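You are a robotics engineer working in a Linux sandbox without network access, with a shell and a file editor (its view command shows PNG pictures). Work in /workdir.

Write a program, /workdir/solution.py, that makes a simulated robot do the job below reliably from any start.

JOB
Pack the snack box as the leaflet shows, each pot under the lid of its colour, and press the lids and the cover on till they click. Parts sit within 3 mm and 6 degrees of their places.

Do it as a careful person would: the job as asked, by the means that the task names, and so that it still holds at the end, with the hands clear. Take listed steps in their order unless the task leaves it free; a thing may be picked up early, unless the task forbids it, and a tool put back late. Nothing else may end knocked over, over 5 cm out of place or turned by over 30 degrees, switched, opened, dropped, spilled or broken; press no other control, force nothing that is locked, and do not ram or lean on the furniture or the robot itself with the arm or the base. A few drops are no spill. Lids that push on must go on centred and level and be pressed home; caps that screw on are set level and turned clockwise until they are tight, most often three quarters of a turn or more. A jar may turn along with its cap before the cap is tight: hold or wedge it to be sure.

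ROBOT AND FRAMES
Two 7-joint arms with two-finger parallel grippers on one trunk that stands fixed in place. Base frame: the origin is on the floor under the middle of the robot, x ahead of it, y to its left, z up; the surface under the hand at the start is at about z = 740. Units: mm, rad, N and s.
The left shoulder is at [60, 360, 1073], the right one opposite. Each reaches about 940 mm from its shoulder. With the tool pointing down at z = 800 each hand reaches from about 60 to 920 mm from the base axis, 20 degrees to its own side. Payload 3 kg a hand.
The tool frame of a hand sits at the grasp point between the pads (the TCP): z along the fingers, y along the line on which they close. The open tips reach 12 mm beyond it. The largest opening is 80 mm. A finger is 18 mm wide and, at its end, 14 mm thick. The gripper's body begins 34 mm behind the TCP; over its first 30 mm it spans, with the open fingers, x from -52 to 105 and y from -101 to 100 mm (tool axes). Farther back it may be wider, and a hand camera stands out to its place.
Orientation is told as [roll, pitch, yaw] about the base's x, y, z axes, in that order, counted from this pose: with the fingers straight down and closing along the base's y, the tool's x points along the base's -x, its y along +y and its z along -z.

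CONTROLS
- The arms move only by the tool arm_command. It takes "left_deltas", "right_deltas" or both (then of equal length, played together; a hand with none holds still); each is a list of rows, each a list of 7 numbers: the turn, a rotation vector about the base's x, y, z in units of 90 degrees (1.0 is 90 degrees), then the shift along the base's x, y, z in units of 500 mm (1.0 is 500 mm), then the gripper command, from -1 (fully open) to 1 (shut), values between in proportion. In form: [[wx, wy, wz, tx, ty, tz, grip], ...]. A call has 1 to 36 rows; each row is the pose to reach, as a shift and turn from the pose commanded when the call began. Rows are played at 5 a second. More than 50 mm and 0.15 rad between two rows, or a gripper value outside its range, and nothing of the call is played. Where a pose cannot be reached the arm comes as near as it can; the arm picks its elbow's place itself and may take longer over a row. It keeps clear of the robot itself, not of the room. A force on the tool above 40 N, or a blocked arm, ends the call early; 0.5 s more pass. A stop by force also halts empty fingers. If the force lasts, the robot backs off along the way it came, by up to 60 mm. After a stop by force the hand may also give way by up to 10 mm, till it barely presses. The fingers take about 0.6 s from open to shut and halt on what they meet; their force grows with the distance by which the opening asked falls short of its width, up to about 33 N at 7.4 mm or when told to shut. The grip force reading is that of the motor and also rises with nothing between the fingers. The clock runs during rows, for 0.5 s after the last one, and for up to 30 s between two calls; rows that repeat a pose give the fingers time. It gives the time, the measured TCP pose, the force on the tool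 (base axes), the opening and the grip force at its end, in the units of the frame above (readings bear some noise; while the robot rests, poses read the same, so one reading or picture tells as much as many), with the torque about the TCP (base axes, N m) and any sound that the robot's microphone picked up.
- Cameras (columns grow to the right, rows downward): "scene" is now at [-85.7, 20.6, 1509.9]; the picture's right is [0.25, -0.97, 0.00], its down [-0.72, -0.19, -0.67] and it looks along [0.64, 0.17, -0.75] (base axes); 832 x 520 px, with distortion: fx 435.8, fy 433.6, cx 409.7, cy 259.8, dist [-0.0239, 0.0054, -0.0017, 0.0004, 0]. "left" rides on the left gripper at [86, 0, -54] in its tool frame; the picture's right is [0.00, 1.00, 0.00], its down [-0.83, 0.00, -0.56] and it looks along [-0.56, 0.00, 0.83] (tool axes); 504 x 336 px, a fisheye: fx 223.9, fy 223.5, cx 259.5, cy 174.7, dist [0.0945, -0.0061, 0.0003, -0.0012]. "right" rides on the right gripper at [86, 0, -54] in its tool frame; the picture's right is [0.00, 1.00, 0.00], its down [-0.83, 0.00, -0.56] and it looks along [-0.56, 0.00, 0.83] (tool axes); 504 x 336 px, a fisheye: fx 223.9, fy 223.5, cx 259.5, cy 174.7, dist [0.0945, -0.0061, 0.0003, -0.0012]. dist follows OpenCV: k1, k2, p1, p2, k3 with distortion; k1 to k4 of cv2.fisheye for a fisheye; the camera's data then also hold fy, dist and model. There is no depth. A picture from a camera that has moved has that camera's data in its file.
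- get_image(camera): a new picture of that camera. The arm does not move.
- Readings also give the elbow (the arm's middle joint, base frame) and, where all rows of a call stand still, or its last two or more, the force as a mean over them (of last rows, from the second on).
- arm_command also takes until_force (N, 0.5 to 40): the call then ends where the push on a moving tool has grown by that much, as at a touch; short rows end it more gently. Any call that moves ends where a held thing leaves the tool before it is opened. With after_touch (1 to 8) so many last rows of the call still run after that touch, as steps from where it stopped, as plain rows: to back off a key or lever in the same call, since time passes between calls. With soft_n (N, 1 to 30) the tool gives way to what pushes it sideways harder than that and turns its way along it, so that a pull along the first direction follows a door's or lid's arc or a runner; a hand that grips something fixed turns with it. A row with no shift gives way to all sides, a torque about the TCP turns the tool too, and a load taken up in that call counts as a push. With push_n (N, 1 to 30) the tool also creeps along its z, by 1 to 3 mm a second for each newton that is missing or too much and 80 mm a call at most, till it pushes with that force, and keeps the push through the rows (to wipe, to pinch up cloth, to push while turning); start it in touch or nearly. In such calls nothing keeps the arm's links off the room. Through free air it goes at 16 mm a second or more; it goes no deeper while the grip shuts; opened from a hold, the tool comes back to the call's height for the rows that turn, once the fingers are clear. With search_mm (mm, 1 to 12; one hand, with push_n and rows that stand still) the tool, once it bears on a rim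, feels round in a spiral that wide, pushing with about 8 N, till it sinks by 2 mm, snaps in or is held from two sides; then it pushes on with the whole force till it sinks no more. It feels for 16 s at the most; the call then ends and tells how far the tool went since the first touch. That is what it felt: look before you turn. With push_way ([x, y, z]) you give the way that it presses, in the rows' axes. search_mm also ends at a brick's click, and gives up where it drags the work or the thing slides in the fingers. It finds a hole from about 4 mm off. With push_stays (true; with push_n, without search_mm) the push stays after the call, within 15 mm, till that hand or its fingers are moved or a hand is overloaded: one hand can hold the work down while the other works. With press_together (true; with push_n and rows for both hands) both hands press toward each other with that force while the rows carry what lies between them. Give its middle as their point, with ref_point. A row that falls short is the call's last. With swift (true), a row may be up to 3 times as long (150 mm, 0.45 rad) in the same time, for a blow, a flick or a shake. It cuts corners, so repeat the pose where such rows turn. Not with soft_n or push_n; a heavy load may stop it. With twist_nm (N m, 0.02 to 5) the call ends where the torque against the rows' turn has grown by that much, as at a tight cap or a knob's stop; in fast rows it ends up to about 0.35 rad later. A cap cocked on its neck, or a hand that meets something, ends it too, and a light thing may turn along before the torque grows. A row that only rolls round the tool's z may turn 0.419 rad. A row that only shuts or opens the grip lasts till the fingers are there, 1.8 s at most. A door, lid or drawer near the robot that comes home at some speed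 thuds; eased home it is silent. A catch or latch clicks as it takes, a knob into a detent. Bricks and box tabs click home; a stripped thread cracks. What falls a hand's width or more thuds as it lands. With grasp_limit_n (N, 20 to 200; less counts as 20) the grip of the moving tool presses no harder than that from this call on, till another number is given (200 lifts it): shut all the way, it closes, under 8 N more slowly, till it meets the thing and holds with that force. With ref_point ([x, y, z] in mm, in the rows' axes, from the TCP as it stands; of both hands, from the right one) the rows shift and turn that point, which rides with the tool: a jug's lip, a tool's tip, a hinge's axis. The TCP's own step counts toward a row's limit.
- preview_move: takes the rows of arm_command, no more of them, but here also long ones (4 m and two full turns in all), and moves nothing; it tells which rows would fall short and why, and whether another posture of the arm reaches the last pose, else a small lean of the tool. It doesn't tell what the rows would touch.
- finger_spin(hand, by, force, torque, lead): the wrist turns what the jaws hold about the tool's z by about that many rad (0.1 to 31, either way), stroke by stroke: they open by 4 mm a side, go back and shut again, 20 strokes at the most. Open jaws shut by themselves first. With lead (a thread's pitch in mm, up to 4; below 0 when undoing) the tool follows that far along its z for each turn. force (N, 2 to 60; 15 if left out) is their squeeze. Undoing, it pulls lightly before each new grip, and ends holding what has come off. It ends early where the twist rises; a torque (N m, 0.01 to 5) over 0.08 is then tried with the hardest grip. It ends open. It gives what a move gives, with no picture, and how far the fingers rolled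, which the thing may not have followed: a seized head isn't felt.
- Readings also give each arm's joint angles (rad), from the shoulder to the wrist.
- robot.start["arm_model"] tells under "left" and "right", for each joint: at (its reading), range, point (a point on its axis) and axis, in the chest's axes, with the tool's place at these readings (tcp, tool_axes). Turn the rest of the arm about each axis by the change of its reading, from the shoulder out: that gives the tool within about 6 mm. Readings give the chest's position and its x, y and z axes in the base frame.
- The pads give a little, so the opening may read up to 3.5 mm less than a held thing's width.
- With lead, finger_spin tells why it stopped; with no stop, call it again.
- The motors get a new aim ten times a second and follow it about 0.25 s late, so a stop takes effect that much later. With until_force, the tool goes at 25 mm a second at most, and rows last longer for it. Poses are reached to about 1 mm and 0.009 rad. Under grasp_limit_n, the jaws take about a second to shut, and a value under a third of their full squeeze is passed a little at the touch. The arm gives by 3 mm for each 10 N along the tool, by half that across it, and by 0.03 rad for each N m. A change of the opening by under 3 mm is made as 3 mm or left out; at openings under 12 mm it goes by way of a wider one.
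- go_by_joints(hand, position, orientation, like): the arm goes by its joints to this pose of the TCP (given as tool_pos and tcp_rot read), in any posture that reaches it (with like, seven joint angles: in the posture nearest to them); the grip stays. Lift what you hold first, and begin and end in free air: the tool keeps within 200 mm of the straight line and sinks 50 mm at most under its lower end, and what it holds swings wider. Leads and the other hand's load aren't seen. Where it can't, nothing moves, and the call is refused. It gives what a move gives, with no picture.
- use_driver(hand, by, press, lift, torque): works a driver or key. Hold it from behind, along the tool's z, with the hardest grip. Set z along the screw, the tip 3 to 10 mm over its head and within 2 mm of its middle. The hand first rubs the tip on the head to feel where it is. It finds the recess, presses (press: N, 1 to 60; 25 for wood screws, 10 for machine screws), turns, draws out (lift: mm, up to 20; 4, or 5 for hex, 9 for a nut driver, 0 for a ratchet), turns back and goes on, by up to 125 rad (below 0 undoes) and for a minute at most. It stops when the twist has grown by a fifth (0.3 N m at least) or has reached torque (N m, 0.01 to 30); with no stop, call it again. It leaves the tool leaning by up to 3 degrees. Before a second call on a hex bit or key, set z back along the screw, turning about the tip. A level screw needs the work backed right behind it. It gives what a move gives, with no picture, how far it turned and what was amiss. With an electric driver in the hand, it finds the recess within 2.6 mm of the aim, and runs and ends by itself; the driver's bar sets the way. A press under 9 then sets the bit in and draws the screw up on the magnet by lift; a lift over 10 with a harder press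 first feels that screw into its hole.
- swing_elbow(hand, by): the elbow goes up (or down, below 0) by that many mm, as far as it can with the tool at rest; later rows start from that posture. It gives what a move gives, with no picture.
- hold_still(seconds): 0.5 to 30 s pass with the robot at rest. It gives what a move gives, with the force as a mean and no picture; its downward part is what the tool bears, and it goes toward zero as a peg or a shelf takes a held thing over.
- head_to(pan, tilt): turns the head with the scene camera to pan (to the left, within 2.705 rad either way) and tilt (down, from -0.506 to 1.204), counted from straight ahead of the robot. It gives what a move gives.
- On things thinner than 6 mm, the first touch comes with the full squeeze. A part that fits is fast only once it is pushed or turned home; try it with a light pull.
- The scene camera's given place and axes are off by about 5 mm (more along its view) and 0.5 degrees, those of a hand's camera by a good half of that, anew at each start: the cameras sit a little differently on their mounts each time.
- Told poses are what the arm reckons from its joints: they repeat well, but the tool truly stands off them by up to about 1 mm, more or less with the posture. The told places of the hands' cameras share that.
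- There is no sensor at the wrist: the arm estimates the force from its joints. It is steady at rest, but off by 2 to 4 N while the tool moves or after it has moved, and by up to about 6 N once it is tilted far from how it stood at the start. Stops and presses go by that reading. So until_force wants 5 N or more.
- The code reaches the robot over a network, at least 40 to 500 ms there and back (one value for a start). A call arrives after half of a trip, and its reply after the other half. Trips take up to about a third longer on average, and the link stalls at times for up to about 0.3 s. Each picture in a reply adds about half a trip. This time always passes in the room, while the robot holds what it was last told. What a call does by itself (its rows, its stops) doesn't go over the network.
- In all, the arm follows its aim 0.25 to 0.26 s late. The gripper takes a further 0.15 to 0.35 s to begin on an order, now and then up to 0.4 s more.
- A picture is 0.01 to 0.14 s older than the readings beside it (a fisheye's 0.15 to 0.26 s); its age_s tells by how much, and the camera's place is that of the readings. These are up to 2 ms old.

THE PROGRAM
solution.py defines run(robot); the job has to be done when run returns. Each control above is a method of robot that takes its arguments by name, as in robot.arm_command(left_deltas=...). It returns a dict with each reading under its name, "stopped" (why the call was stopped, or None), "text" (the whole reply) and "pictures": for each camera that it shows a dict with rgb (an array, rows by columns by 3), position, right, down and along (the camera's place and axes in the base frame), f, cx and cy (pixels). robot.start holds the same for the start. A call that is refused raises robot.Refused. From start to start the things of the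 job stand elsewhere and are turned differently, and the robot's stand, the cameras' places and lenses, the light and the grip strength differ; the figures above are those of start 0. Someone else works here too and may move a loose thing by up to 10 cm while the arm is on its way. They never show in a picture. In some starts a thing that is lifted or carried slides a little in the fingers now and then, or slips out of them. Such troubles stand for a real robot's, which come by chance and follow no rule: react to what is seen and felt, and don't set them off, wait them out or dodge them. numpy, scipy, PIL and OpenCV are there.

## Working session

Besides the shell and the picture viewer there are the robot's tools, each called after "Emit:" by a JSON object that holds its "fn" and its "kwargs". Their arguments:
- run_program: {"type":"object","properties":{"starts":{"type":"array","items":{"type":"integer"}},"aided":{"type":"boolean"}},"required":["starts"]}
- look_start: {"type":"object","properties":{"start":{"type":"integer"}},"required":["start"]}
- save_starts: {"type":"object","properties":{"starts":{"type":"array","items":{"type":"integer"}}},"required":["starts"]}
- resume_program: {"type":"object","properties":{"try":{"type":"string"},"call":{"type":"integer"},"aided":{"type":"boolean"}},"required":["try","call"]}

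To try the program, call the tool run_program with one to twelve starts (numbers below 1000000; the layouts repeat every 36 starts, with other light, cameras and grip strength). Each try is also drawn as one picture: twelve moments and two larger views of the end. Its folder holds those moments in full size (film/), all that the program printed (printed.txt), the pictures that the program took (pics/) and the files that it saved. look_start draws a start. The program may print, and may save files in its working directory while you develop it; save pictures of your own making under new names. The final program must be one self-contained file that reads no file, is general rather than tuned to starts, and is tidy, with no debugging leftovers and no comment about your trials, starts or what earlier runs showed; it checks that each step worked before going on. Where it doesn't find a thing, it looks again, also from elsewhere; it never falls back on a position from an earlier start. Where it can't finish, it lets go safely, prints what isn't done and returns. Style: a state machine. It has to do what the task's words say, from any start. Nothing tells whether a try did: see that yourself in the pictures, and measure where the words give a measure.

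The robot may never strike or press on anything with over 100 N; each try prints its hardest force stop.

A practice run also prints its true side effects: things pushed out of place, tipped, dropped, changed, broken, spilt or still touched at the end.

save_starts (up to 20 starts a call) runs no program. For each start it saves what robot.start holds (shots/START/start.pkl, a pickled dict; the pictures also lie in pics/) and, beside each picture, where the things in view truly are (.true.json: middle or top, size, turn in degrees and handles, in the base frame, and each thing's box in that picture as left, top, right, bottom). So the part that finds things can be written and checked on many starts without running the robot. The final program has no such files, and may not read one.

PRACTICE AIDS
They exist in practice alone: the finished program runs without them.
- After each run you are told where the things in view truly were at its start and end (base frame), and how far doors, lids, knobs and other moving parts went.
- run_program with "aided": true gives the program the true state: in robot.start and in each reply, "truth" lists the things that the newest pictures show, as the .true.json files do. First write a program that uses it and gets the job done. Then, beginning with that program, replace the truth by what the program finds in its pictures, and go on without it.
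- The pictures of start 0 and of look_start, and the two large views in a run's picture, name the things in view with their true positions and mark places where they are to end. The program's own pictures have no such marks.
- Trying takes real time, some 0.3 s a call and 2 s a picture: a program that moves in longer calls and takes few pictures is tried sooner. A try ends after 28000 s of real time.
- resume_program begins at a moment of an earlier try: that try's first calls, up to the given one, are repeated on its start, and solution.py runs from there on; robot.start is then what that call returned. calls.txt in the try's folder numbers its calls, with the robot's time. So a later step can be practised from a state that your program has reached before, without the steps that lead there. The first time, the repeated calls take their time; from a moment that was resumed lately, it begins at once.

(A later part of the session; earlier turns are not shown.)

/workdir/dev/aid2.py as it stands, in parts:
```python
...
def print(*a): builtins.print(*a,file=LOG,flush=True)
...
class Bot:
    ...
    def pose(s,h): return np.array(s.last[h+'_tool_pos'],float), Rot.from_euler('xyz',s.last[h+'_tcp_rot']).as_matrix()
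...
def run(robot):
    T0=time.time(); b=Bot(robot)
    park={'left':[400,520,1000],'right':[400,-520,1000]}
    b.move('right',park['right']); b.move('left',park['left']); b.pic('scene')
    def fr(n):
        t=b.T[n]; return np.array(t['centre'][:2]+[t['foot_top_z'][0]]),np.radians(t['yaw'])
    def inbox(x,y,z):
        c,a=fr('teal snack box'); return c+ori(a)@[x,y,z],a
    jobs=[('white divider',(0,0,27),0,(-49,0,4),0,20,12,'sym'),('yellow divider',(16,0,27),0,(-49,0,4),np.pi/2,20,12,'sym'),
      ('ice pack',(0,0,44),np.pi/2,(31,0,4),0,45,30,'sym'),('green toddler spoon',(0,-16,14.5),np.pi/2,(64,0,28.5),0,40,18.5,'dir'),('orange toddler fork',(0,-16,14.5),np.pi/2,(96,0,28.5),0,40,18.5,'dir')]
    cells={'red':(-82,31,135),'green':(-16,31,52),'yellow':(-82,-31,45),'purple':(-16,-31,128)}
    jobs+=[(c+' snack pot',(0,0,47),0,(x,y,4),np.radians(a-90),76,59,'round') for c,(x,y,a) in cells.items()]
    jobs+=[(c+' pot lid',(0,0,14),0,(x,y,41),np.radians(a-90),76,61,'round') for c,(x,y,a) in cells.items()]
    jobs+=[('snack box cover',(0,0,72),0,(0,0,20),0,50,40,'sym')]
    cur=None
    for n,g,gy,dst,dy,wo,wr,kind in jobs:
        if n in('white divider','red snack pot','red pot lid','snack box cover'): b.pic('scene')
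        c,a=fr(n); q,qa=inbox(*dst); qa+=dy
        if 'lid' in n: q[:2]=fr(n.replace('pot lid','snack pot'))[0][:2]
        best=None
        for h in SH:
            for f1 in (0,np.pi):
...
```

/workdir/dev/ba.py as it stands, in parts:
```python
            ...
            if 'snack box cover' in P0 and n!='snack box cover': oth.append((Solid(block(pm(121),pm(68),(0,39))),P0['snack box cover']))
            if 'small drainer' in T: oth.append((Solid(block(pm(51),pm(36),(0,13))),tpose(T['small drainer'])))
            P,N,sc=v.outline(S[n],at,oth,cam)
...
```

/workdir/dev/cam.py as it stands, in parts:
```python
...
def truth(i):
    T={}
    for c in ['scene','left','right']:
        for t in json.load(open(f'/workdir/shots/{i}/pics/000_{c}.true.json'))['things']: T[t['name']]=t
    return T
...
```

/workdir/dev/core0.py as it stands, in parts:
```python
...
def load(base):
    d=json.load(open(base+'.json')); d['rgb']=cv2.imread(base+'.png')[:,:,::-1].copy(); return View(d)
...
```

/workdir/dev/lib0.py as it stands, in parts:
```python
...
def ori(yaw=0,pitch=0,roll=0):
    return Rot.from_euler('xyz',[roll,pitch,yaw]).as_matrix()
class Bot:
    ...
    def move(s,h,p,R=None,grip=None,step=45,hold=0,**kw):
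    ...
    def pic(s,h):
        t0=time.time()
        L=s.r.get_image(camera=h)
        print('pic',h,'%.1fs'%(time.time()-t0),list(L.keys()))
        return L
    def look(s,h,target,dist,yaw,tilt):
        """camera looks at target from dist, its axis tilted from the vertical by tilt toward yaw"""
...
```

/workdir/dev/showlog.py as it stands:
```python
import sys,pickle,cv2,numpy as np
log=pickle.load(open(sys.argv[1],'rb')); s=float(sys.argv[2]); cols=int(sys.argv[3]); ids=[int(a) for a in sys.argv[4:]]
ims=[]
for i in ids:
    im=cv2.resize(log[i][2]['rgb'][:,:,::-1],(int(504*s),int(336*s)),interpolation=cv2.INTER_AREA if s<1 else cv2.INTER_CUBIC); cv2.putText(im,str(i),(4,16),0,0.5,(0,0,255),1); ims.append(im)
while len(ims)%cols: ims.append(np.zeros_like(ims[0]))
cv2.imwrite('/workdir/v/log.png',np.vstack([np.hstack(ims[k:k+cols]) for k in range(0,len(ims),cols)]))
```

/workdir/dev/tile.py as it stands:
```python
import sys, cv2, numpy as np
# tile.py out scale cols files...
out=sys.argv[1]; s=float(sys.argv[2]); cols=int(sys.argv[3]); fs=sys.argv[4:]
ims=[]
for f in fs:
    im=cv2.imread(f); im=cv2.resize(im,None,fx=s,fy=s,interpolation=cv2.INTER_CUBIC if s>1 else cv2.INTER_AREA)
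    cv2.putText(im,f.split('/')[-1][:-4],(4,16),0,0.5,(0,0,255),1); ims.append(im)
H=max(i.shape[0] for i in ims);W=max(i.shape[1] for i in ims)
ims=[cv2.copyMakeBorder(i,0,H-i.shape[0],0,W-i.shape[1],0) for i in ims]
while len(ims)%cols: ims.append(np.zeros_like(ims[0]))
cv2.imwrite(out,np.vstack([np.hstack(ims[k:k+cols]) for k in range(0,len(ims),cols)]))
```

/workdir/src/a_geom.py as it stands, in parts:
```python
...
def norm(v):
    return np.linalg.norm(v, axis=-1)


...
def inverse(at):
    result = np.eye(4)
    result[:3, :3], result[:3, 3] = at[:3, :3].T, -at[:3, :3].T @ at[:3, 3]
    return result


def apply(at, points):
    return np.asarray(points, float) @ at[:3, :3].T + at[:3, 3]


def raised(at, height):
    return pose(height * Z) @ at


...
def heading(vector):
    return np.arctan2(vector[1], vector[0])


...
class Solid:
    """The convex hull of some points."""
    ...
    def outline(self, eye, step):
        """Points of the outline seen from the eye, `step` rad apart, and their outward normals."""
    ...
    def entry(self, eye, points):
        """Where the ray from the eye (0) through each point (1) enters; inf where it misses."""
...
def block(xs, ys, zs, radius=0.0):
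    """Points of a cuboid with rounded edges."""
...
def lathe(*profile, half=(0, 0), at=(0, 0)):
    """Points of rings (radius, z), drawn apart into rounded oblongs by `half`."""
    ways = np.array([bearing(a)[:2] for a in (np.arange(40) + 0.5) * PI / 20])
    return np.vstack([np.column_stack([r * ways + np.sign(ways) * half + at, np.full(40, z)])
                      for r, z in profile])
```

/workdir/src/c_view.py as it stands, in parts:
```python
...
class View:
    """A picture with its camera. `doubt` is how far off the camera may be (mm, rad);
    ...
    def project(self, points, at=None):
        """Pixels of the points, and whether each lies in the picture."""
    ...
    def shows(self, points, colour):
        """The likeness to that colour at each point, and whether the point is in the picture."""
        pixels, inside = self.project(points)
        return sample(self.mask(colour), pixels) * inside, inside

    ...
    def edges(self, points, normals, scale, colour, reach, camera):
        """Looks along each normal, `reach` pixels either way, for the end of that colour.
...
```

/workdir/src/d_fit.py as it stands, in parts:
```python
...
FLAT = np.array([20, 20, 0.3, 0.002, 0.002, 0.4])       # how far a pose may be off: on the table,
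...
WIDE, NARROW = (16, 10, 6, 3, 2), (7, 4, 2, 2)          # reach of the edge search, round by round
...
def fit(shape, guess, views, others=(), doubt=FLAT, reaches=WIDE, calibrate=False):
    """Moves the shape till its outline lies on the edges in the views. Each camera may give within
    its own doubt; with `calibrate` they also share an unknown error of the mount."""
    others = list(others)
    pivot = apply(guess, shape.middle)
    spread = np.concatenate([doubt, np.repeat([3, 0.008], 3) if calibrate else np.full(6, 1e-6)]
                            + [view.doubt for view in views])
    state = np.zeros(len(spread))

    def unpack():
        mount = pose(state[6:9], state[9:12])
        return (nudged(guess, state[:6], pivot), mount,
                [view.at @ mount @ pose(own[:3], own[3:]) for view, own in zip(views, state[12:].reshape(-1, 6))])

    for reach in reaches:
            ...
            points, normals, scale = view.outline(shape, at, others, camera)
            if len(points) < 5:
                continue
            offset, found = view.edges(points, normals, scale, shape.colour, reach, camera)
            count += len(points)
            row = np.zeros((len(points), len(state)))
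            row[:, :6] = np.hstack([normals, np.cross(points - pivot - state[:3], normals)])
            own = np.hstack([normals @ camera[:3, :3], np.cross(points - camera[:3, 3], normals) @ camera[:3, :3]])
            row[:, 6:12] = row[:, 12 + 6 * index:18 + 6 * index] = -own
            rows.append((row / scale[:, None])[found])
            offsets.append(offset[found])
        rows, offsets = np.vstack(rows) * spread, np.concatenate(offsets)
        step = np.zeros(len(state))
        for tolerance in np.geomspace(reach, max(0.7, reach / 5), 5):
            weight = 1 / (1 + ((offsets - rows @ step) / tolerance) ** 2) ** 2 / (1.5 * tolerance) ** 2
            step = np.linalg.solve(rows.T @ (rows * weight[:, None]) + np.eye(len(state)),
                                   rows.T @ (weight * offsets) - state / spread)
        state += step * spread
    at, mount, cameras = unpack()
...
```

View /workdir/v/a.png

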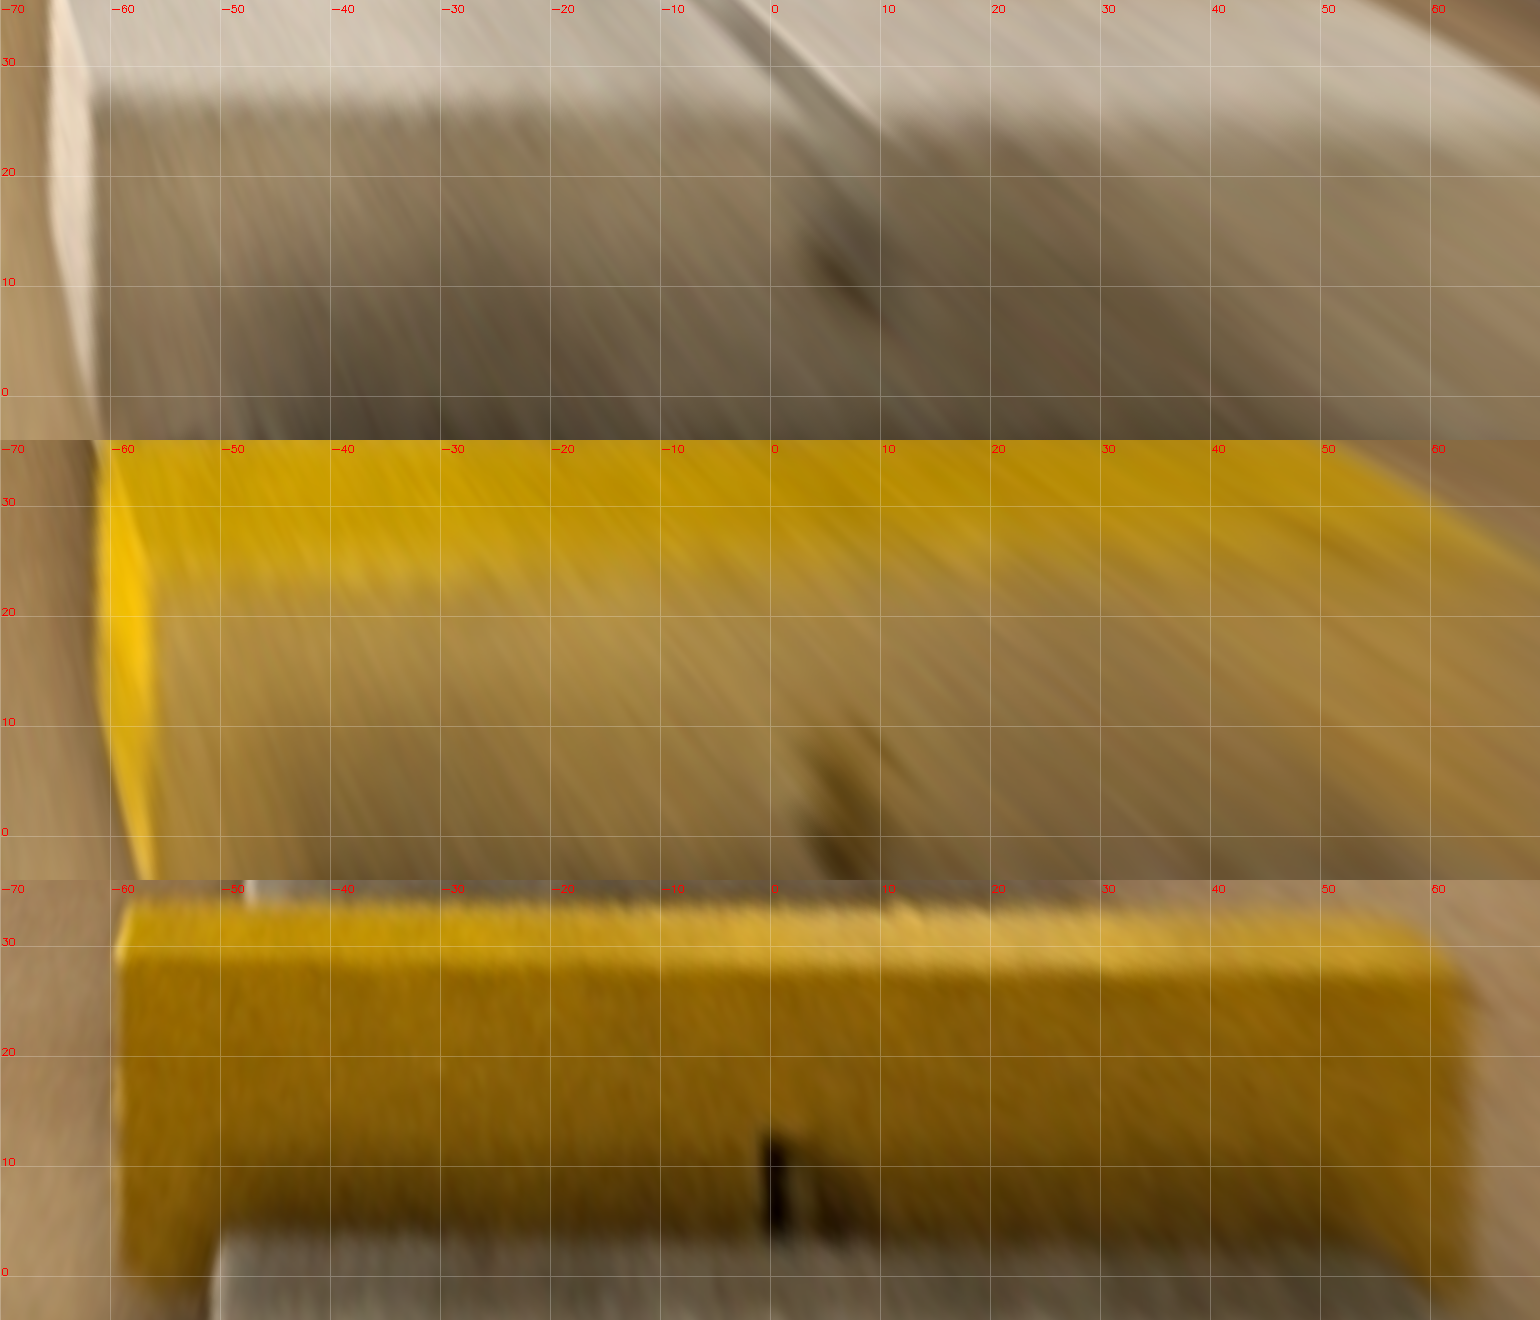

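```bash
cd /workdir; cat > src/b_parts.py <<'E'


# ---------------------------------------------------------------- the things

def span(half):
    return -half, half


def spins(count):
    return [pose(turn=2 * PI * k / count * Z) for k in range(count)]


def skin(solid, spacing):
    """Points all over the surface of a solid, about `spacing` apart."""
    axes = [np.linspace(a, b, int((b - a) / spacing + 1.99)) for a, b in zip(solid.low, solid.high)]
    points = np.stack(np.meshgrid(*axes), -1).reshape(-1, 3)
    points = points[np.abs(solid.gap(points)) < 0.7 * spacing]
    for _ in range(3):
        heights = points @ solid.planes[:, :3].T + solid.planes[:, 3]
        points = points - solid.planes[heights.argmax(1), :3] * heights.max(1, keepdims=True)
    return points


class Shape:
    """`solids` make the coloured outline; `bulk` is what stands in the way."""

    def __init__(self, colour, solids, bulk=None):
        self.colour = colour
        self.solids = [Solid(points) for points in solids]
        self.bulk = self.solids if bulk is None else [Solid(points) for points in bulk]
        corners = np.vstack(solids)
        self.middle = (corners.min(0) + corners.max(0)) / 2
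        self.radius = norm(corners - self.middle).max()
        self.corners = np.vstack([solid.points for solid in self.bulk])
        self.skin = np.vstack([skin(solid, 8) for solid in self.bulk])
        inner = np.vstack([s.middle + (skin(s, 6) - s.middle) * np.clip(1 - 5 / (s.high - s.low), 0.2, 0.9)
                           for s in self.solids])
        marks = [inner[0]]
        while len(marks) < 28:
            marks.append(inner[norm(inner[:, None] - marks).min(1).argmax()])
        self.marks = np.array(marks)


def box_shape():
    """The box: its x runs toward the cutlery bay."""
    outside = [lathe((3.7, 0), (5.2, 1.5), (5.2, 18.7), (4.7, 19.8), (3.7, 20.2), half=(114.3, 61.2)),
               lathe((4.2, 17), (4.2, 26.2), (3.7, 27.2), (2.7, 27.7), half=(112.5, 59.45))]
    bulk = [block(span(120), span(67), (0, 4))]
    for side in (-1, 1):
        bulk += [block(sorted((113 * side, 117 * side)), span(64), (0, 30)),
                 block(span(117), sorted((60 * side, 64 * side)), (0, 30))]
    bulk += [block((x, x + 4), span(60), (0, 30)) for x in (15, 43)]
    bulk += [block((52, 108), (y - 3, y + 3), (0, 28)) for y in (6, -46)]
    return Shape("teal", outside, bulk)


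def divider_shape(colour, half, bridge):
    wings = [block(sorted((2.5 * side, half * side)), span(2.05), (0, 30), 0.5) for side in (-1, 1)]
    return Shape(colour, wings + [block(span(8), span(2.05), bridge, 0.5)])


def cutlery_shape(colour, *head):
    return Shape(colour, [block((-57, 18), span(7), (0, 12), 3.2), block((16, 24), span(4.5), (5, 8))] + list(head))


def cover_shape():
    """Only the handle has a colour."""
    handle = [block(span(49.9), span(8.75), (60.5, 73), 3.9)]
    handle += [block(sorted((36.6 * side, 47.3 * side)), span(7.5), (44.2, 65)) for side in (-1, 1)]
    return Shape("teal", handle, handle + [block(span(120.5), span(67.5), (0, 44.2))])


@dataclass
class Kind:
    """How a sort of part is handled. Its long axis is its x; it stands on z = 0."""
    half: tuple             # half its length, width and height where it is gripped
    grip: float             # height of the TCP when it is set in
    alongs: tuple           # where along its length it may be gripped, best first
    spare: float            # room on each side between the open fingers and the part
    entry: float            # how far above its seat it comes to the mouth
    twins: list             # turns that leave it the same
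    rests: list             # turns on which it can lie, upright first
    round: bool = False
    clicks: bool = False


ROLLS = [pose(turn=PI / 2 * k * X) for k in (0, 2, 1, 3)]
HALF_TURNS = [pose((0, 0, 23)) @ spin @ roll @ pose((0, 0, -23)) for spin in spins(2) for roll in ROLLS[:2]]
DIVIDER = Kind((60, 2, 15), 26, (0, 16, -16, 36, -36, 48, -48), 9, 31, spins(2), ROLLS)
ICE = Kind((58, 11, 23), 43, (0, 20, -20, 42, -42), 12, 27, HALF_TURNS, ROLLS[::2])
CUTLERY = Kind((57, 7, 6), 14.5, (-16, -20, 0, -34, -46, 8), 12, 8, spins(1), ROLLS)
POT = Kind((27, 27, 22), 44.5, (0,), 11, 31, spins(24), ROLLS[:2] + [pose(turn=1.46 * X)], round=True)
LID = Kind((28, 28, 5), 14, (0,), 11, 7, spins(24), ROLLS[:2], round=True, clicks=True)
COVER = Kind((50, 9, 36.5), 70, (0,), 16, 36, spins(2), ROLLS[:1], clicks=True)


@dataclass(eq=False)
class Thing:
    name: str
    shape: Shape
    kind: Kind = None
    seat: np.ndarray = None         # its place in the frame of the box
    base: "Thing" = None            # the pot of a lid
    at: np.ndarray = None           # where it is, if that is known
    packed: bool = False
    tumbled: bool = False           # it may lie any way up
    tries: int = 0

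    def solids(self):
        return [] if self.at is None else [(solid, self.at) for solid in self.shape.bulk]


def packing_list():
    """The parts in the order of the leaflet."""
    across = PI / 2 * Z
    bowl = lathe((1, 9.1), (0.85, 6.4), (0.4, 3.7)) * (19.9, 11.4, 1) + (36.3, 0, 0)
    tines = [block((34, 56.8), (y - 2.3, y + 2.3), (4.6, 7.6), 0.8) for y in (-8.6, 0, 8.6)]
    parts = [
        Thing("white divider", divider_shape("white", 63.5, (0, 15)), DIVIDER, pose((-49, 0, 4))),
        Thing("yellow divider", divider_shape("yellow", 59.5, (15, 30)), DIVIDER, pose((-49, 0, 4), across)),
        Thing("ice pack", Shape("blue", [block(span(58.5), span(11.3), (0, 46.1), 5.5)]), ICE,
              pose((31, 0, 4), across)),
        Thing("spoon", cutlery_shape("green", bowl), CUTLERY, pose((64, 0, 28), across)),
        Thing("fork", cutlery_shape("orange", block((22, 38), span(10.9), (4.6, 7.6), 1), *tines), CUTLERY,
              pose((96, 0, 28), across)),
    ]
    cells = {"red": (-82, 31), "green": (-16, 31), "yellow": (-82, -31), "purple": (-16, -31)}
    cup = [lathe((21, 0), (23, 2), (25.6, 36)), lathe((27, 35), (27, 36.4), (23.5, 44))]
    disc = [lathe((27.6, 0), (27.6, 9.3), (26.8, 10.2))]
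    pots = [Thing(f"{colour} pot", Shape(colour, cup), POT, pose((*cell, 4))) for colour, cell in cells.items()]
    lids = [Thing(f"{pot.shape.colour} lid", Shape(pot.shape.colour, disc), LID, raised(pot.seat, 38.5), pot)
            for pot in pots]
    return parts + pots + lids + [Thing("cover", cover_shape(), COVER, pose((0, 0, 19)))]


def leaflet_shape():
    """The leaflet's board, leaning back toward its x."""
    return Shape("white", [apply(pose(turn=0.43 * Y), block((0, 5), span(215), (0, 310)))])
E
cat >> src/d_fit.py <<'E'


def resting(shape, turn, floor=TABLE):
    """The pose at that turn with its middle over the origin and its lowest point on the floor."""
    at = turn @ pose(-shape.middle)
    return raised(at, floor - apply(at, shape.corners)[:, 2].min())


def agreement(points, views, colour):
    """The mean likeness to that colour over the views that have the points."""
    total, count = np.zeros(points.shape[:-1]), np.zeros(points.shape[:-1])
    for view in views:
        like, inside = view.shows(points, colour)
        total, count = total + like, count + inside
    return total / np.maximum(count + 0.3, 1)


def guesses(shape, starts, spots, views, count):
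    """The likeliest of the `starts` poses shifted to the spots: those that lie on their colour."""
    found = []
    for height in {round(apply(start, shape.middle)[2], 1) for start in starts}:
        middles = np.column_stack([spots, np.full(len(spots), height)])
        like = agreement(middles, views, shape.colour)
        shifts = (middles * (1, 1, 0))[np.argsort(-like)[:min(400, (like > 0.15).sum())]]
        for start in starts:
            if len(shifts) and round(apply(start, shape.middle)[2], 1) == height:
                scores = agreement(apply(start, shape.marks) + shifts[:, None], views, shape.colour).mean(1)
                for _ in range(4):
                    best = scores.argmax()
                    found.append((scores[best], pose(shifts[best]) @ start))
                    scores[norm(shifts - shifts[best]) < 25] = 0
    kept = []
    for score, at in sorted(found, key=lambda entry: -entry[0]):
        if score > 0.2 and len(kept) < count and not any(alike(shape, at, other) for other in kept):
            kept.append(at)
    return kept


def alike(shape, one, other):
    """Whether two poses are so near each other that a fit from either ends the same."""
    distance = norm(apply(one, shape.marks) - apply(other, shape.marks))
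    return distance.max() < 18


def find_leaflet(views):
    """The leaflet's foot is a straight line of its width with paper behind, and table before and beside it."""
    paper = apply(pose(turn=0.43 * Y), [(0, y, z) for y in np.linspace(-205, 205, 14) for z in (8, 40)])
    table = [(-10, y, 0) for y in np.linspace(-205, 205, 14)]
    table += [(x, y, 0) for x in (-5, 15) for y in (-260, -245, -230, 230, 245, 260)]
    spots = np.stack(np.meshgrid(np.arange(650, 1100, 9), np.arange(-350, 550, 15), TABLE), -1).reshape(-1, 3)
    spots = spots[agreement(spots + (10, 0, 15), views, "white") * agreement(spots - (15, 0, 0), views, "wood") > 0.05]
    best = 0.3, None
    for yaw in np.arange(-0.7, 0.71, 0.04) if len(spots) else ():
        turn = pose(turn=yaw * Z)
        scores = (agreement(apply(turn, paper) + spots[:, None], views, "white").mean(1)
                  * agreement(apply(turn, table) + spots[:, None], views, "wood").mean(1)) ** 0.5
        if scores.max() > best[0]:
            best = scores.max(), pose(spots[scores.argmax()]) @ turn
    return best[1]
E
python3 - <<'E'
s=open('/workdir/src/d_fit.py').read()
s=s.replace('''                            + [view.doubt for view in views])''','''                            + [np.append(view.doubt, 0.4) for view in views])''')
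s=s.replace("np.repeat([3, 0.008], 3) if calibrate","[3, 3, 7, 0.008, 0.008, 0.008] if calibrate")
s=s.replace("pose(own[:3], own[3:]) for view, own in zip(views, state[12:].reshape(-1, 6))","pose(own[:3], own[3:6]) for view, own in zip(views, state[12:].reshape(-1, 7))")
s=s.replace('''            row[:, 6:12] = row[:, 12 + 6 * index:18 + 6 * index] = -own
            rows.append((row / scale[:, None])[found])
            offsets.append(offset[found])''','''            row[:, 6:12] = row[:, 12 + 7 * index:18 + 7 * index] = -own
            row[:, 18 + 7 * index] = scale
            rows.append((row / scale[:, None])[found])
            offsets.append(offset[found] - state[18 + 7 * index])''')
s=s.replace('''its own doubt; with `calibrate` they also share an unknown error of the mount."""''','''its own doubt, and gloss may make all its edges seem a little in or out; with `calibrate` the
    cameras also share an unknown error of the mount."""''')
open('/workdir/src/d_fit.py','w').write(s)
E
cat > dev/base.py <<'E'
import sys,pickle,glob,json,time,os
for _f in sorted(glob.glob('/workdir/src/*.py')): exec(compile(open(_f).read(),_f,'exec'))
NAMES={'teal snack box':'box','green toddler spoon':'spoon','orange toddler fork':'fork','snack box cover':'cover','small drainer':'drainer'}
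def short(n): return NAMES.get(n,n.replace('snack ','').replace('pot lid','lid'))
def tpose(t):
    a=np.radians(t['yaw'])+(PI/2 if short(t['name']) in('spoon','fork','ice pack') else 0)
    return pose(t['centre'][:2]+[t['foot_top_z'][0]],a*Z)
def truth(i):
    T={}
    for c in ['scene','left','right']:
        for t in json.load(open(f'/workdir/shots/{i}/pics/000_{c}.true.json'))['things']: T[short(t['name'])]=tpose(t)
    return T
def draw(v,items,others=(),s=2,cam=None,crop=None):
    im=cv2.resize(np.clip(v.rgb*1.1,0,255).astype(np.uint8),None,fx=s,fy=s,interpolation=cv2.INTER_CUBIC); cam=v.at if cam is None else cam; U=[]
    for sh,at in items:
        P,N,sc=v.outline(sh,at,[o for o in others if o[1] is not at],cam)
        if not len(P): continue
        off,ok=v.edges(P,N,sc,sh.colour,2,cam); uv=(v.project(P,cam)[0]+0.5)*s-0.5; U.append(uv)
        for u,o,k in zip(uv,off,ok): cv2.circle(im,(int(round(u[0])),int(round(u[1]))),1 if s>1.2 else 0,(0,0,255) if k and abs(o)<1.1 else (255,0,255),-1)
    if crop:
        U=np.vstack(U) if U else np.array([[250*s,170*s]]); c=((U.min(0)+U.max(0))/2).astype(int); im=cv2.copyMakeBorder(im,crop,crop,crop,crop,0)[c[1]+crop//2:c[1]+crop//2+crop,c[0]+crop//2:c[0]+crop//2+crop]
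    return im
def mosaic(ims,cols,name='a.png'):
    ims=list(ims); H=max(i.shape[0] for i in ims);W=max(i.shape[1] for i in ims)
    ims=[cv2.copyMakeBorder(i,0,H-i.shape[0],0,W-i.shape[1],0) for i in ims]
    while len(ims)%cols: ims.append(np.zeros_like(ims[0]))
    cv2.imwrite('/workdir/v/'+name,np.vstack([np.hstack(ims[k:k+cols]) for k in range(0,len(ims),cols)])[:,:,::-1])
E
cd dev; cat > t.py <<'E'
exec(open('base.py').read())
L=leaflet_shape(); ims=[]; out={}
for i in range(36):
    st=pickle.load(open(f'/workdir/shots/{i}/start.pkl','rb'))
    V=[View(st['pictures'][c],np.eye(4),(5,0.009) if c=='scene' else (3,0.005)) for c in('scene','left','right')]
    t0=time.time(); at=find_leaflet(V)
    if at is None: print(i,None); continue
    f=fit(L,at,V,doubt=FLAT,reaches=NARROW); T=truth(i); out[i]=f.at
    d=sorted((round(-apply(inverse(f.at),a[:3,3])[0]),n) for n,a in T.items() if abs(apply(inverse(f.at),a[:3,3])[1])<260)
    print(i,at[:2,3],f.at[:2,3].round(),round(np.degrees(heading(f.at[:,0]))),round(f.support,2),d[:3],'%.1f'%(time.time()-t0))
    im=draw(V[0],[(L,f.at)],s=1.3,cam=f.cameras[0],crop=260); ims.append(im)
mosaic(ims,6); pickle.dump(out,open('leaflets.pkl','wb'))
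E
python3 t.py
```

```text
0 [911. 220.] [920. 245.] -1 0.47 [(92, 'yellow pot'), (115, 'ice pack'), (125, 'yellow divider')] 0.5
1 [848.  10.] [853.   4.] -2 0.49 [(94, 'ice pack'), (97, 'yellow divider'), (119, 'drainer')] 0.6
2 [857.  25.] [862.  14.] 2 0.46 [(83, 'spoon'), (109, 'green lid'), (137, 'yellow divider')] 0.5
3 [911. -20.] [920.  -4.] 0 0.37 [(80, 'yellow divider'), (122, 'white divider'), (201, 'green lid')] 0.7
4 [857. 130.] [855. 128.] -3 0.48 [(99, 'yellow lid'), (105, 'yellow divider'), (107, 'ice pack')] 0.5
5 [848.  85.] [849.  80.] -2 0.49 [(78, 'yellow divider'), (90, 'yellow lid'), (100, 'drainer')] 0.6
6 [857.  25.] [863.  17.] 0 0.53 [(74, 'green lid'), (136, 'ice pack'), (166, 'yellow divider')] 0.5
7 [866. 160.] [867. 149.] 2 0.51 [(90, 'green lid'), (109, 'yellow divider'), (131, 'drainer')] 0.6
8 [893. -35.] [893. -36.] -2 0.49 [(90, 'green lid'), (127, 'yellow divider'), (149, 'drainer')] 0.6
9 [839. 130.] [851. 143.] -3 0.54 [(108, 'yellow lid'), (113, 'yellow divider'), (127, 'ice pack')] 0.6
10 [857. 115.] [864. 113.] -1 0.5 [(66, 'yellow lid'), (76, 'spoon'), (78, 'yellow divider')] 0.6
11 [830.  55.] [832.  39.] 0 0.41 [(98, 'yellow divider'), (120, 'drainer'), (137, 'green lid')] 0.7
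12 [839. 100.] [841.  91.] 6 0.5 [(79, 'ice pack'), (142, 'yellow divider'), (163, 'drainer')] 0.6
13 [893. -95.] [893. -76.] 4 0.39 [(60, 'yellow divider'), (81, 'drainer'), (92, 'purple pot')] 0.7
14 [920.  -5.] [926.   0.] 2 0.46 [(91, 'spoon'), (119, 'red lid'), (144, 'yellow pot')] 0.4
15 [857.  70.] [860.  64.] 0 0.5 [(128, 'yellow divider'), (145, 'ice pack'), (147, 'purple lid')] 0.6
16 [821. 145.] [824. 150.] 3 0.49 [(76, 'yellow divider'), (96, 'drainer'), (117, 'white divider')] 0.6
17 [821.  70.] [826.  71.] 8 0.48 [(71, 'yellow pot'), (96, 'yellow divider'), (118, 'drainer')] 0.6
18 [866. 175.] [867. 175.] 2 0.45 [(83, 'yellow divider'), (84, 'green lid'), (97, 'spoon')] 0.6
19 [866.  -5.] [869. -12.] 0 0.45 [(84, 'yellow divider'), (106, 'drainer'), (126, 'white divider')] 0.7
20 [848. 175.] [843. 159.] -2 0.46 [(77, 'green lid'), (119, 'yellow divider'), (139, 'drainer')] 0.6
21 [911.  70.] [913.  57.] -1 0.4 [(87, 'red pot'), (89, 'yellow divider'), (110, 'drainer')] 0.7
22 [839. 100.] [844.  97.] 8 0.46 [(89, 'red lid'), (124, 'yellow lid'), (144, 'yellow divider')] 0.5
23 [857.  25.] [860.  25.] 3 0.52 [(82, 'yellow divider'), (93, 'red lid'), (100, 'drainer')] 0.5
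24 [875.  10.] [879.  -2.] 0 0.51 [(101, 'ice pack'), (133, 'green lid'), (138, 'yellow divider')] 0.5
25 [857.  10.] [867.   2.] 1 0.47 [(78, 'yellow lid'), (88, 'yellow divider'), (101, 'spoon')] 0.7
26 [866.  70.] [863.  53.] -1 0.49 [(89, 'yellow divider'), (109, 'drainer'), (117, 'ice pack')] 0.6
27 [848. 130.] [855. 119.] 1 0.47 [(98, 'green pot'), (112, 'red pot'), (140, 'yellow divider')] 0.5
28 [857. 100.] [866.  98.] 2 0.49 [(113, 'fork'), (141, 'green lid'), (212, 'yellow divider')] 0.4
29 [848.  70.] [856.  75.] -5 0.5 [(66, 'spoon'), (72, 'yellow pot'), (76, 'yellow divider')] 0.5
30 [866. 190.] [869. 181.] 1 0.43 [(70, 'green lid'), (94, 'yellow divider'), (95, 'yellow lid')] 0.6
31 [848. 100.] [852.  95.] 2 0.45 [(53, 'fork'), (108, 'yellow pot'), (119, 'yellow divider')] 0.6
32 [857. 220.] [857. 219.] 0 0.4 [(82, 'yellow divider'), (90, 'green lid'), (98, 'ice pack')] 0.6
33 [857.  85.] [855.  73.] 3 0.54 [(93, 'yellow divider'), (102, 'yellow lid'), (115, 'drainer')] 0.5
34 [839.  55.] [836.  59.] 3 0.5 [(64, 'yellow divider'), (86, 'drainer'), (88, 'green lid')] 0.5
35 [803.  10.] [804.   0.] -1 0.51 [(64, 'yellow divider'), (73, 'green lid'), (85, 'drainer')] 0.6
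```

View /workdir/v/a.png

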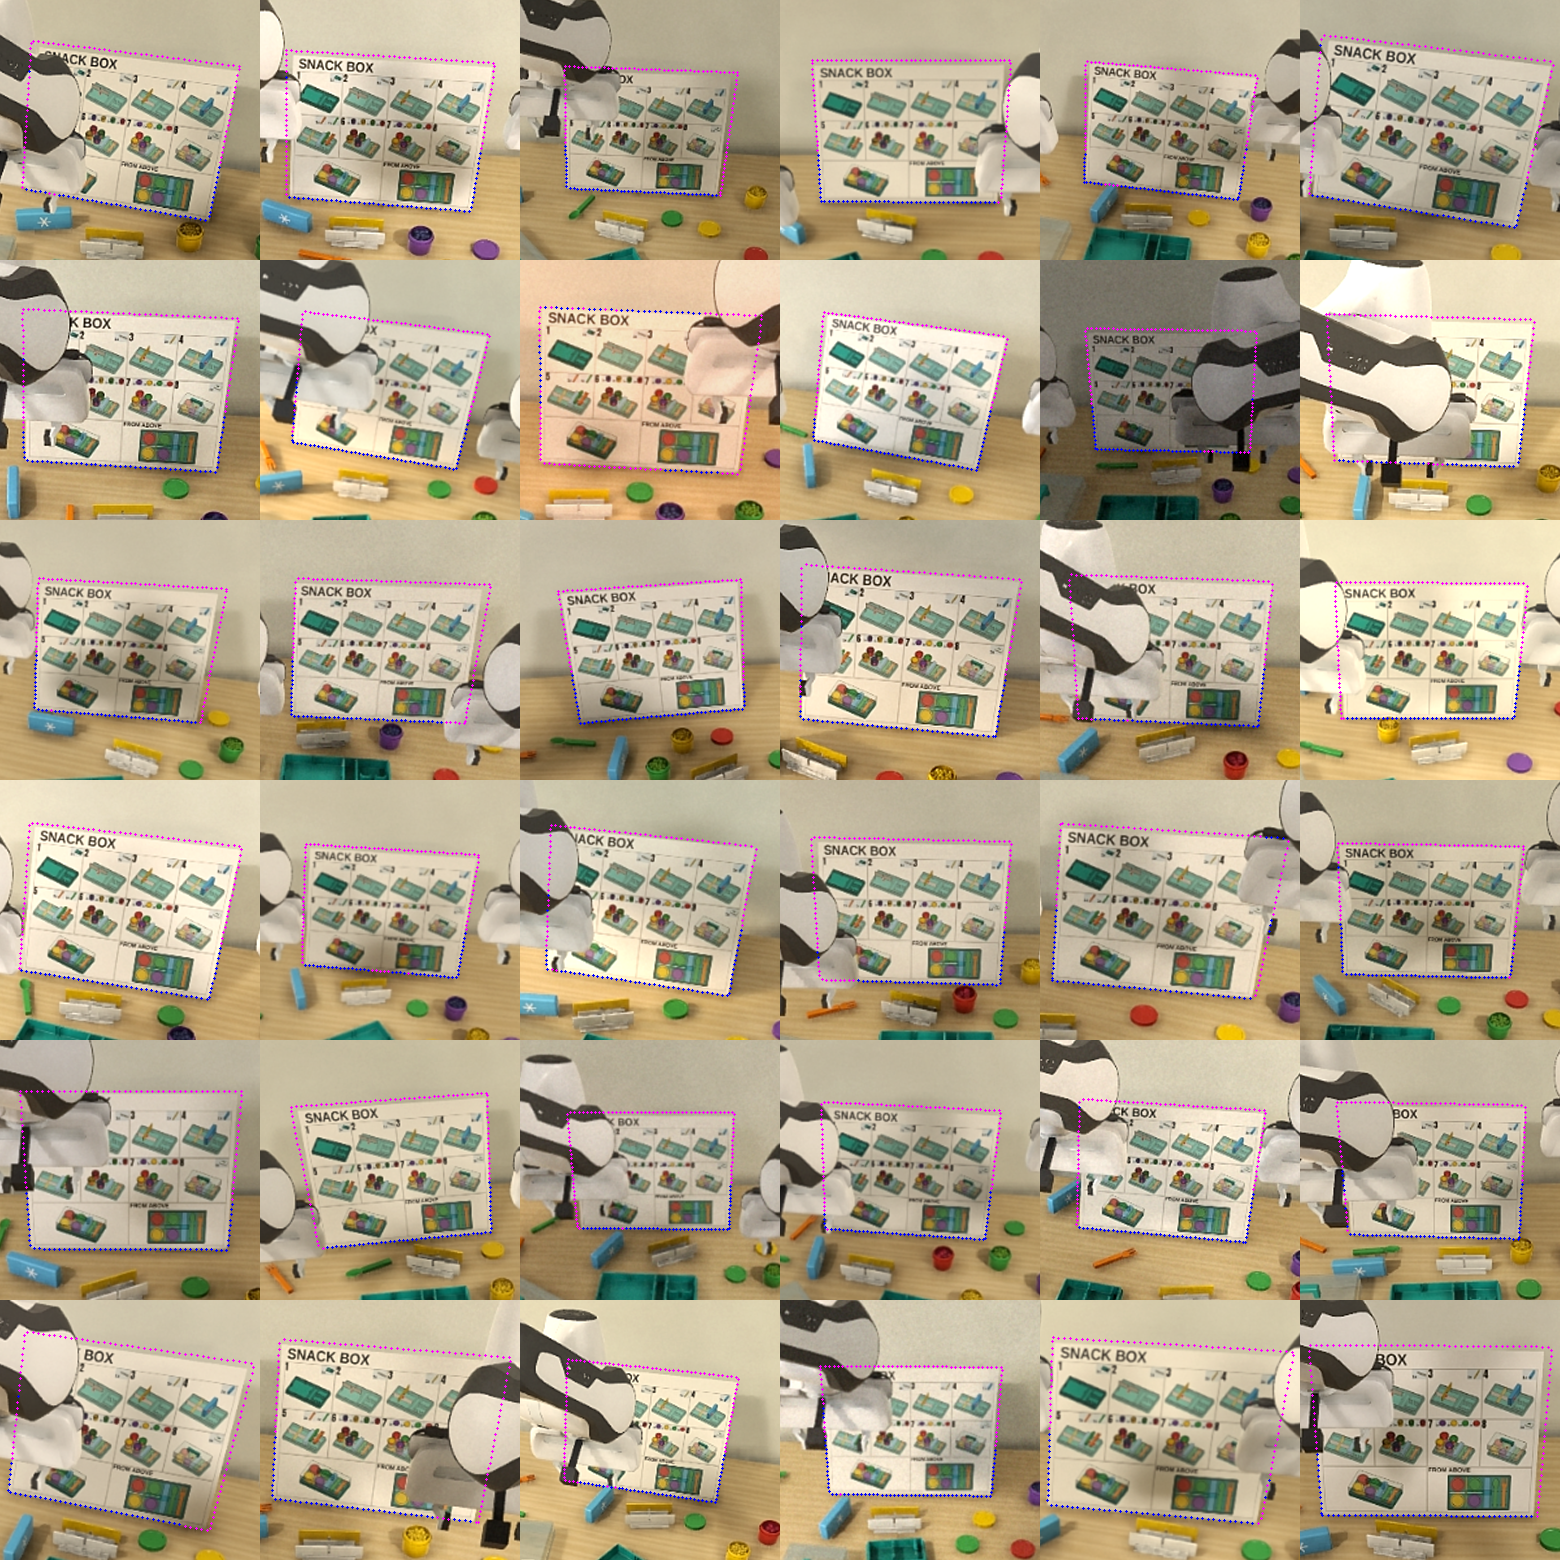

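```bash
cd /workdir; python3 - <<'E'
import pickle
log=pickle.load(open('/workdir/runs/009_start29/log.pkl','rb'))
print(' '.join(f"{i}:{l[0][0]}{'' if l[0]=='scene' else round(l[1][l[0]+'_grip_width'])}" for i,l in enumerate(log[:12])))
for l in log[6:8]: print(l[1]['left_tool_pos'],l[1]['left_tcp_rot'],[ (t['centre'],t['yaw']) for t in l[3] if 'ice' in t['name']])
E
grep -n "" runs/009_start29/calls.txt | sed -n 36,44p | cut -c1-200; ls runs/009_start29/film; python3 dev/showlog.py runs/009_start29/log.pkl 1 2 6 7; python3 dev/tile.py v/b.png 0.6 2 runs/009_start29/film/02* runs/009_start29/film/03*; python3 dev/tile.py v/a.png 1 1 v/log.png v/b.png
```

```text
0:s 1:s 2:l20 3:l4 4:r20 5:r3 6:l45 7:l22 8:l40 9:l13 10:l40 11:l13
[723.8, 243.7, 855.1] [0.0, 0.0, -1.501] [([724.0, 244.0, 763.0], 4.0)]
[602.9, 15.5, 821.8] [-0.002, 0.0, 0.003] [([602.0, 14.0, 792.0], 90.0)]
36:36 72.0 s get_image
37:37 73.7 s arm_command
38:38 75.3 s arm_command
39:39 77.6 s arm_command
40:40 79.0 s arm_command
41:41 81.3 s arm_command
42:42 84.4 s arm_command
43:43 86.2 s arm_command
44:44 86.4 s get_image
00_0s.png
01_12s.png
02_43s.png
03_68s.png
04_90s.png
05_115s.png
06_145s.png
07_180s.png
08_225s.png
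09_276s.png
10_364s.png
11_438s.png
```

View /workdir/v/a.png

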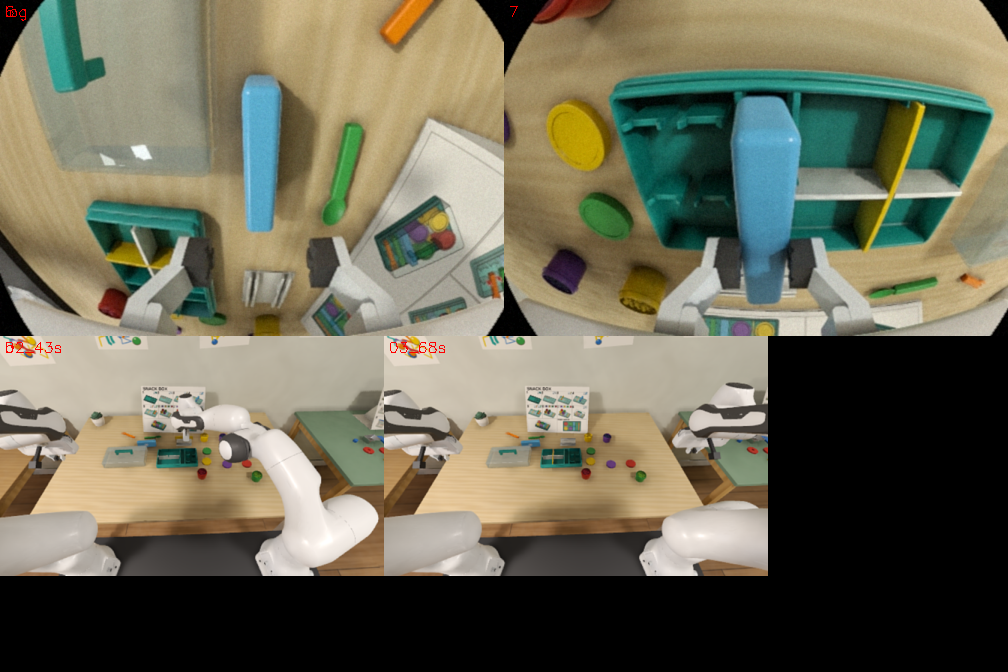

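```bash
cd /workdir; cat dev/lib0.py > solution.py; cat >> solution.py <<'E'
def run(robot):
    b=Bot(robot); L=robot.start
    print({k:v for k,v in L.items() if k.startswith('left')})
    b.pic('scene')
    b.move('right',[450,-100,1000],ori(0.9))
    b.look('right',[690,260,830],300,0.9,1.25); b.pic('right')
    b.move('right',[600,-100,980],ori(1.5))
    b.look('right',[700,260,830],300,1.5,1.25); b.pic('right')
E
```

```text
(no output)
```

Emit:
{"fn": "resume_program", "kwargs": {"try": "009_start29", "call": 38}}

```text
start 29: the program ran to its end; ended at 87 s after 7 calls; force stops 0; side effects: sb cover is still touched; picture: runs/010_start29/film.png
truly, at the start (base frame, mm): teal snack box middle [603.0, 48.0, 757.0], turned -90.0 degrees; white divider middle [729.0, 6.0, 759.0], turned -92.0 degrees; yellow divider middle [773.0, 5.0, 759.0], turned -92.0 degrees; ice pack middle [724.0, 244.0, 763.0], turned 4.0 degrees; green toddler spoon middle [801.0, 216.0, 746.0], turned -176.0 degrees; orange toddler fork middle [834.0, 390.0, 746.0], turned -30.0 degrees; red snack pot middle [470.0, -88.0, 762.0], turned -2.0 degrees; green snack pot middle [440.0, -379.0, 762.0], turned 172.0 degrees; yellow snack pot middle [766.0, -129.0, 762.0], turned -96.0 degrees; purple snack pot middle [755.0, -251.0, 762.0], turned -5.0 degrees; red pot lid middle [547.0, -358.0, 745.0], turned -61.0 degrees; green pot lid middle [658.0, -136.0, 745.0], turned 55.0 degrees; yellow pot lid middle [573.0, -125.0, 745.0], turned -94.0 degrees; purple pot lid middle [547.0, -243.0, 745.0], turned -78.0 degrees; snack box cover middle [619.0, 356.0, 776.0], turned 91.0 degrees; small drainer middle [751.0, 6.0, 746.0], turned -92.0 degrees
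truly, at the end (base frame, mm): teal snack box middle [603.0, 47.0, 757.0], turned -90.0 degrees; white divider middle [603.0, 96.0, 759.0], turned -90.0 degrees; yellow divider middle [603.0, 96.0, 759.0], turned -180.0 degrees; ice pack middle [724.0, 244.0, 763.0], turned 4.0 degrees; green toddler spoon middle [801.0, 216.0, 746.0], turned -176.0 degrees; orange toddler fork middle [834.0, 390.0, 746.0], turned -30.0 degrees; red snack pot middle [470.0, -88.0, 762.0], turned -2.0 degrees; green snack pot middle [440.0, -379.0, 762.0], turned 172.0 degrees; yellow snack pot middle [766.0, -129.0, 762.0], turned -96.0 degrees; purple snack pot middle [755.0, -251.0, 762.0], turned -5.0 degrees; red pot lid middle [547.0, -358.0, 745.0], turned -61.0 degrees; green pot lid middle [658.0, -136.0, 745.0], turned 55.0 degrees; yellow pot lid middle [573.0, -125.0, 745.0], turned -94.0 degrees; purple pot lid middle [547.0, -243.0, 745.0], turned -78.0 degrees; snack box cover middle [621.0, 356.0, 781.0], turned 91.0 degrees; small drainer middle [751.0, 6.0, 746.0], turned -92.0 degrees
{'left_tool_pos': [726.8, 244.1, 794.9], 'left_tcp_rot': [-0.012, 0.0, -1.499], 'left_contact_force': [-1.4, 2.3, 24.1], 'left_ft_torque': [-0.1, 0.73, 0.1], 'left_grip_width': 44.8, 'left_gripper_force': 0.7, 'left_joint angles': [0.138, 0.775, 0.037, 1.662, -0.035, 0.719, -1.309], 'left_elbow': [337.2, 317.8, 1241.1], "left joints allow a turn about the tool's z of": [2.793, -3.84]}
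pic scene 0.9s ['stopped', 'text', 'taken', 'pictures']
right to [ 450 -100 1000] -> [451.5, -101.2, 1000.3] [0.002, 0.0, 0.899] F [1.9, 0.1, 1.4] w 80.0 0.1 t 79.1 stop None [] 2.5s
right to [575.9 116.2 933.8] -> [575.7, 117.0, 933.8] [0.002, -0.654, 0.901] F [1.0, -1.6, 0.9] w 80.0 0.1 t 81.8 stop None [] 1.9s
pic right 1.1s ['stopped', 'text', 'taken', 'pictures']
right to [ 600 -100  980] -> [600.2, -101.0, 980.6] [0.0, 0.003, 1.498] F [1.8, -1.9, 0.7] w 80.0 0.1 t 84.4 stop None [] 1.6s
right to [687.   76.8 933.8] -> [686.2, 77.6, 933.9] [-0.007, -0.649, 1.51] F [0.4, -3.0, -0.5] w 80.0 0.0 t 86.2 stop None [] 1.3s
pic right 0.7s ['stopped', 'text', 'taken', 'pictures']
```

```bash
cd /workdir; ls runs/010_start29/pics; python3 dev/tile.py v/a.png 1.7 2 runs/010_start29/pics/*right.png
```

```text
052_scene.json
052_scene.png
056_right.json
056_right.png
059_right.json
059_right.png
```

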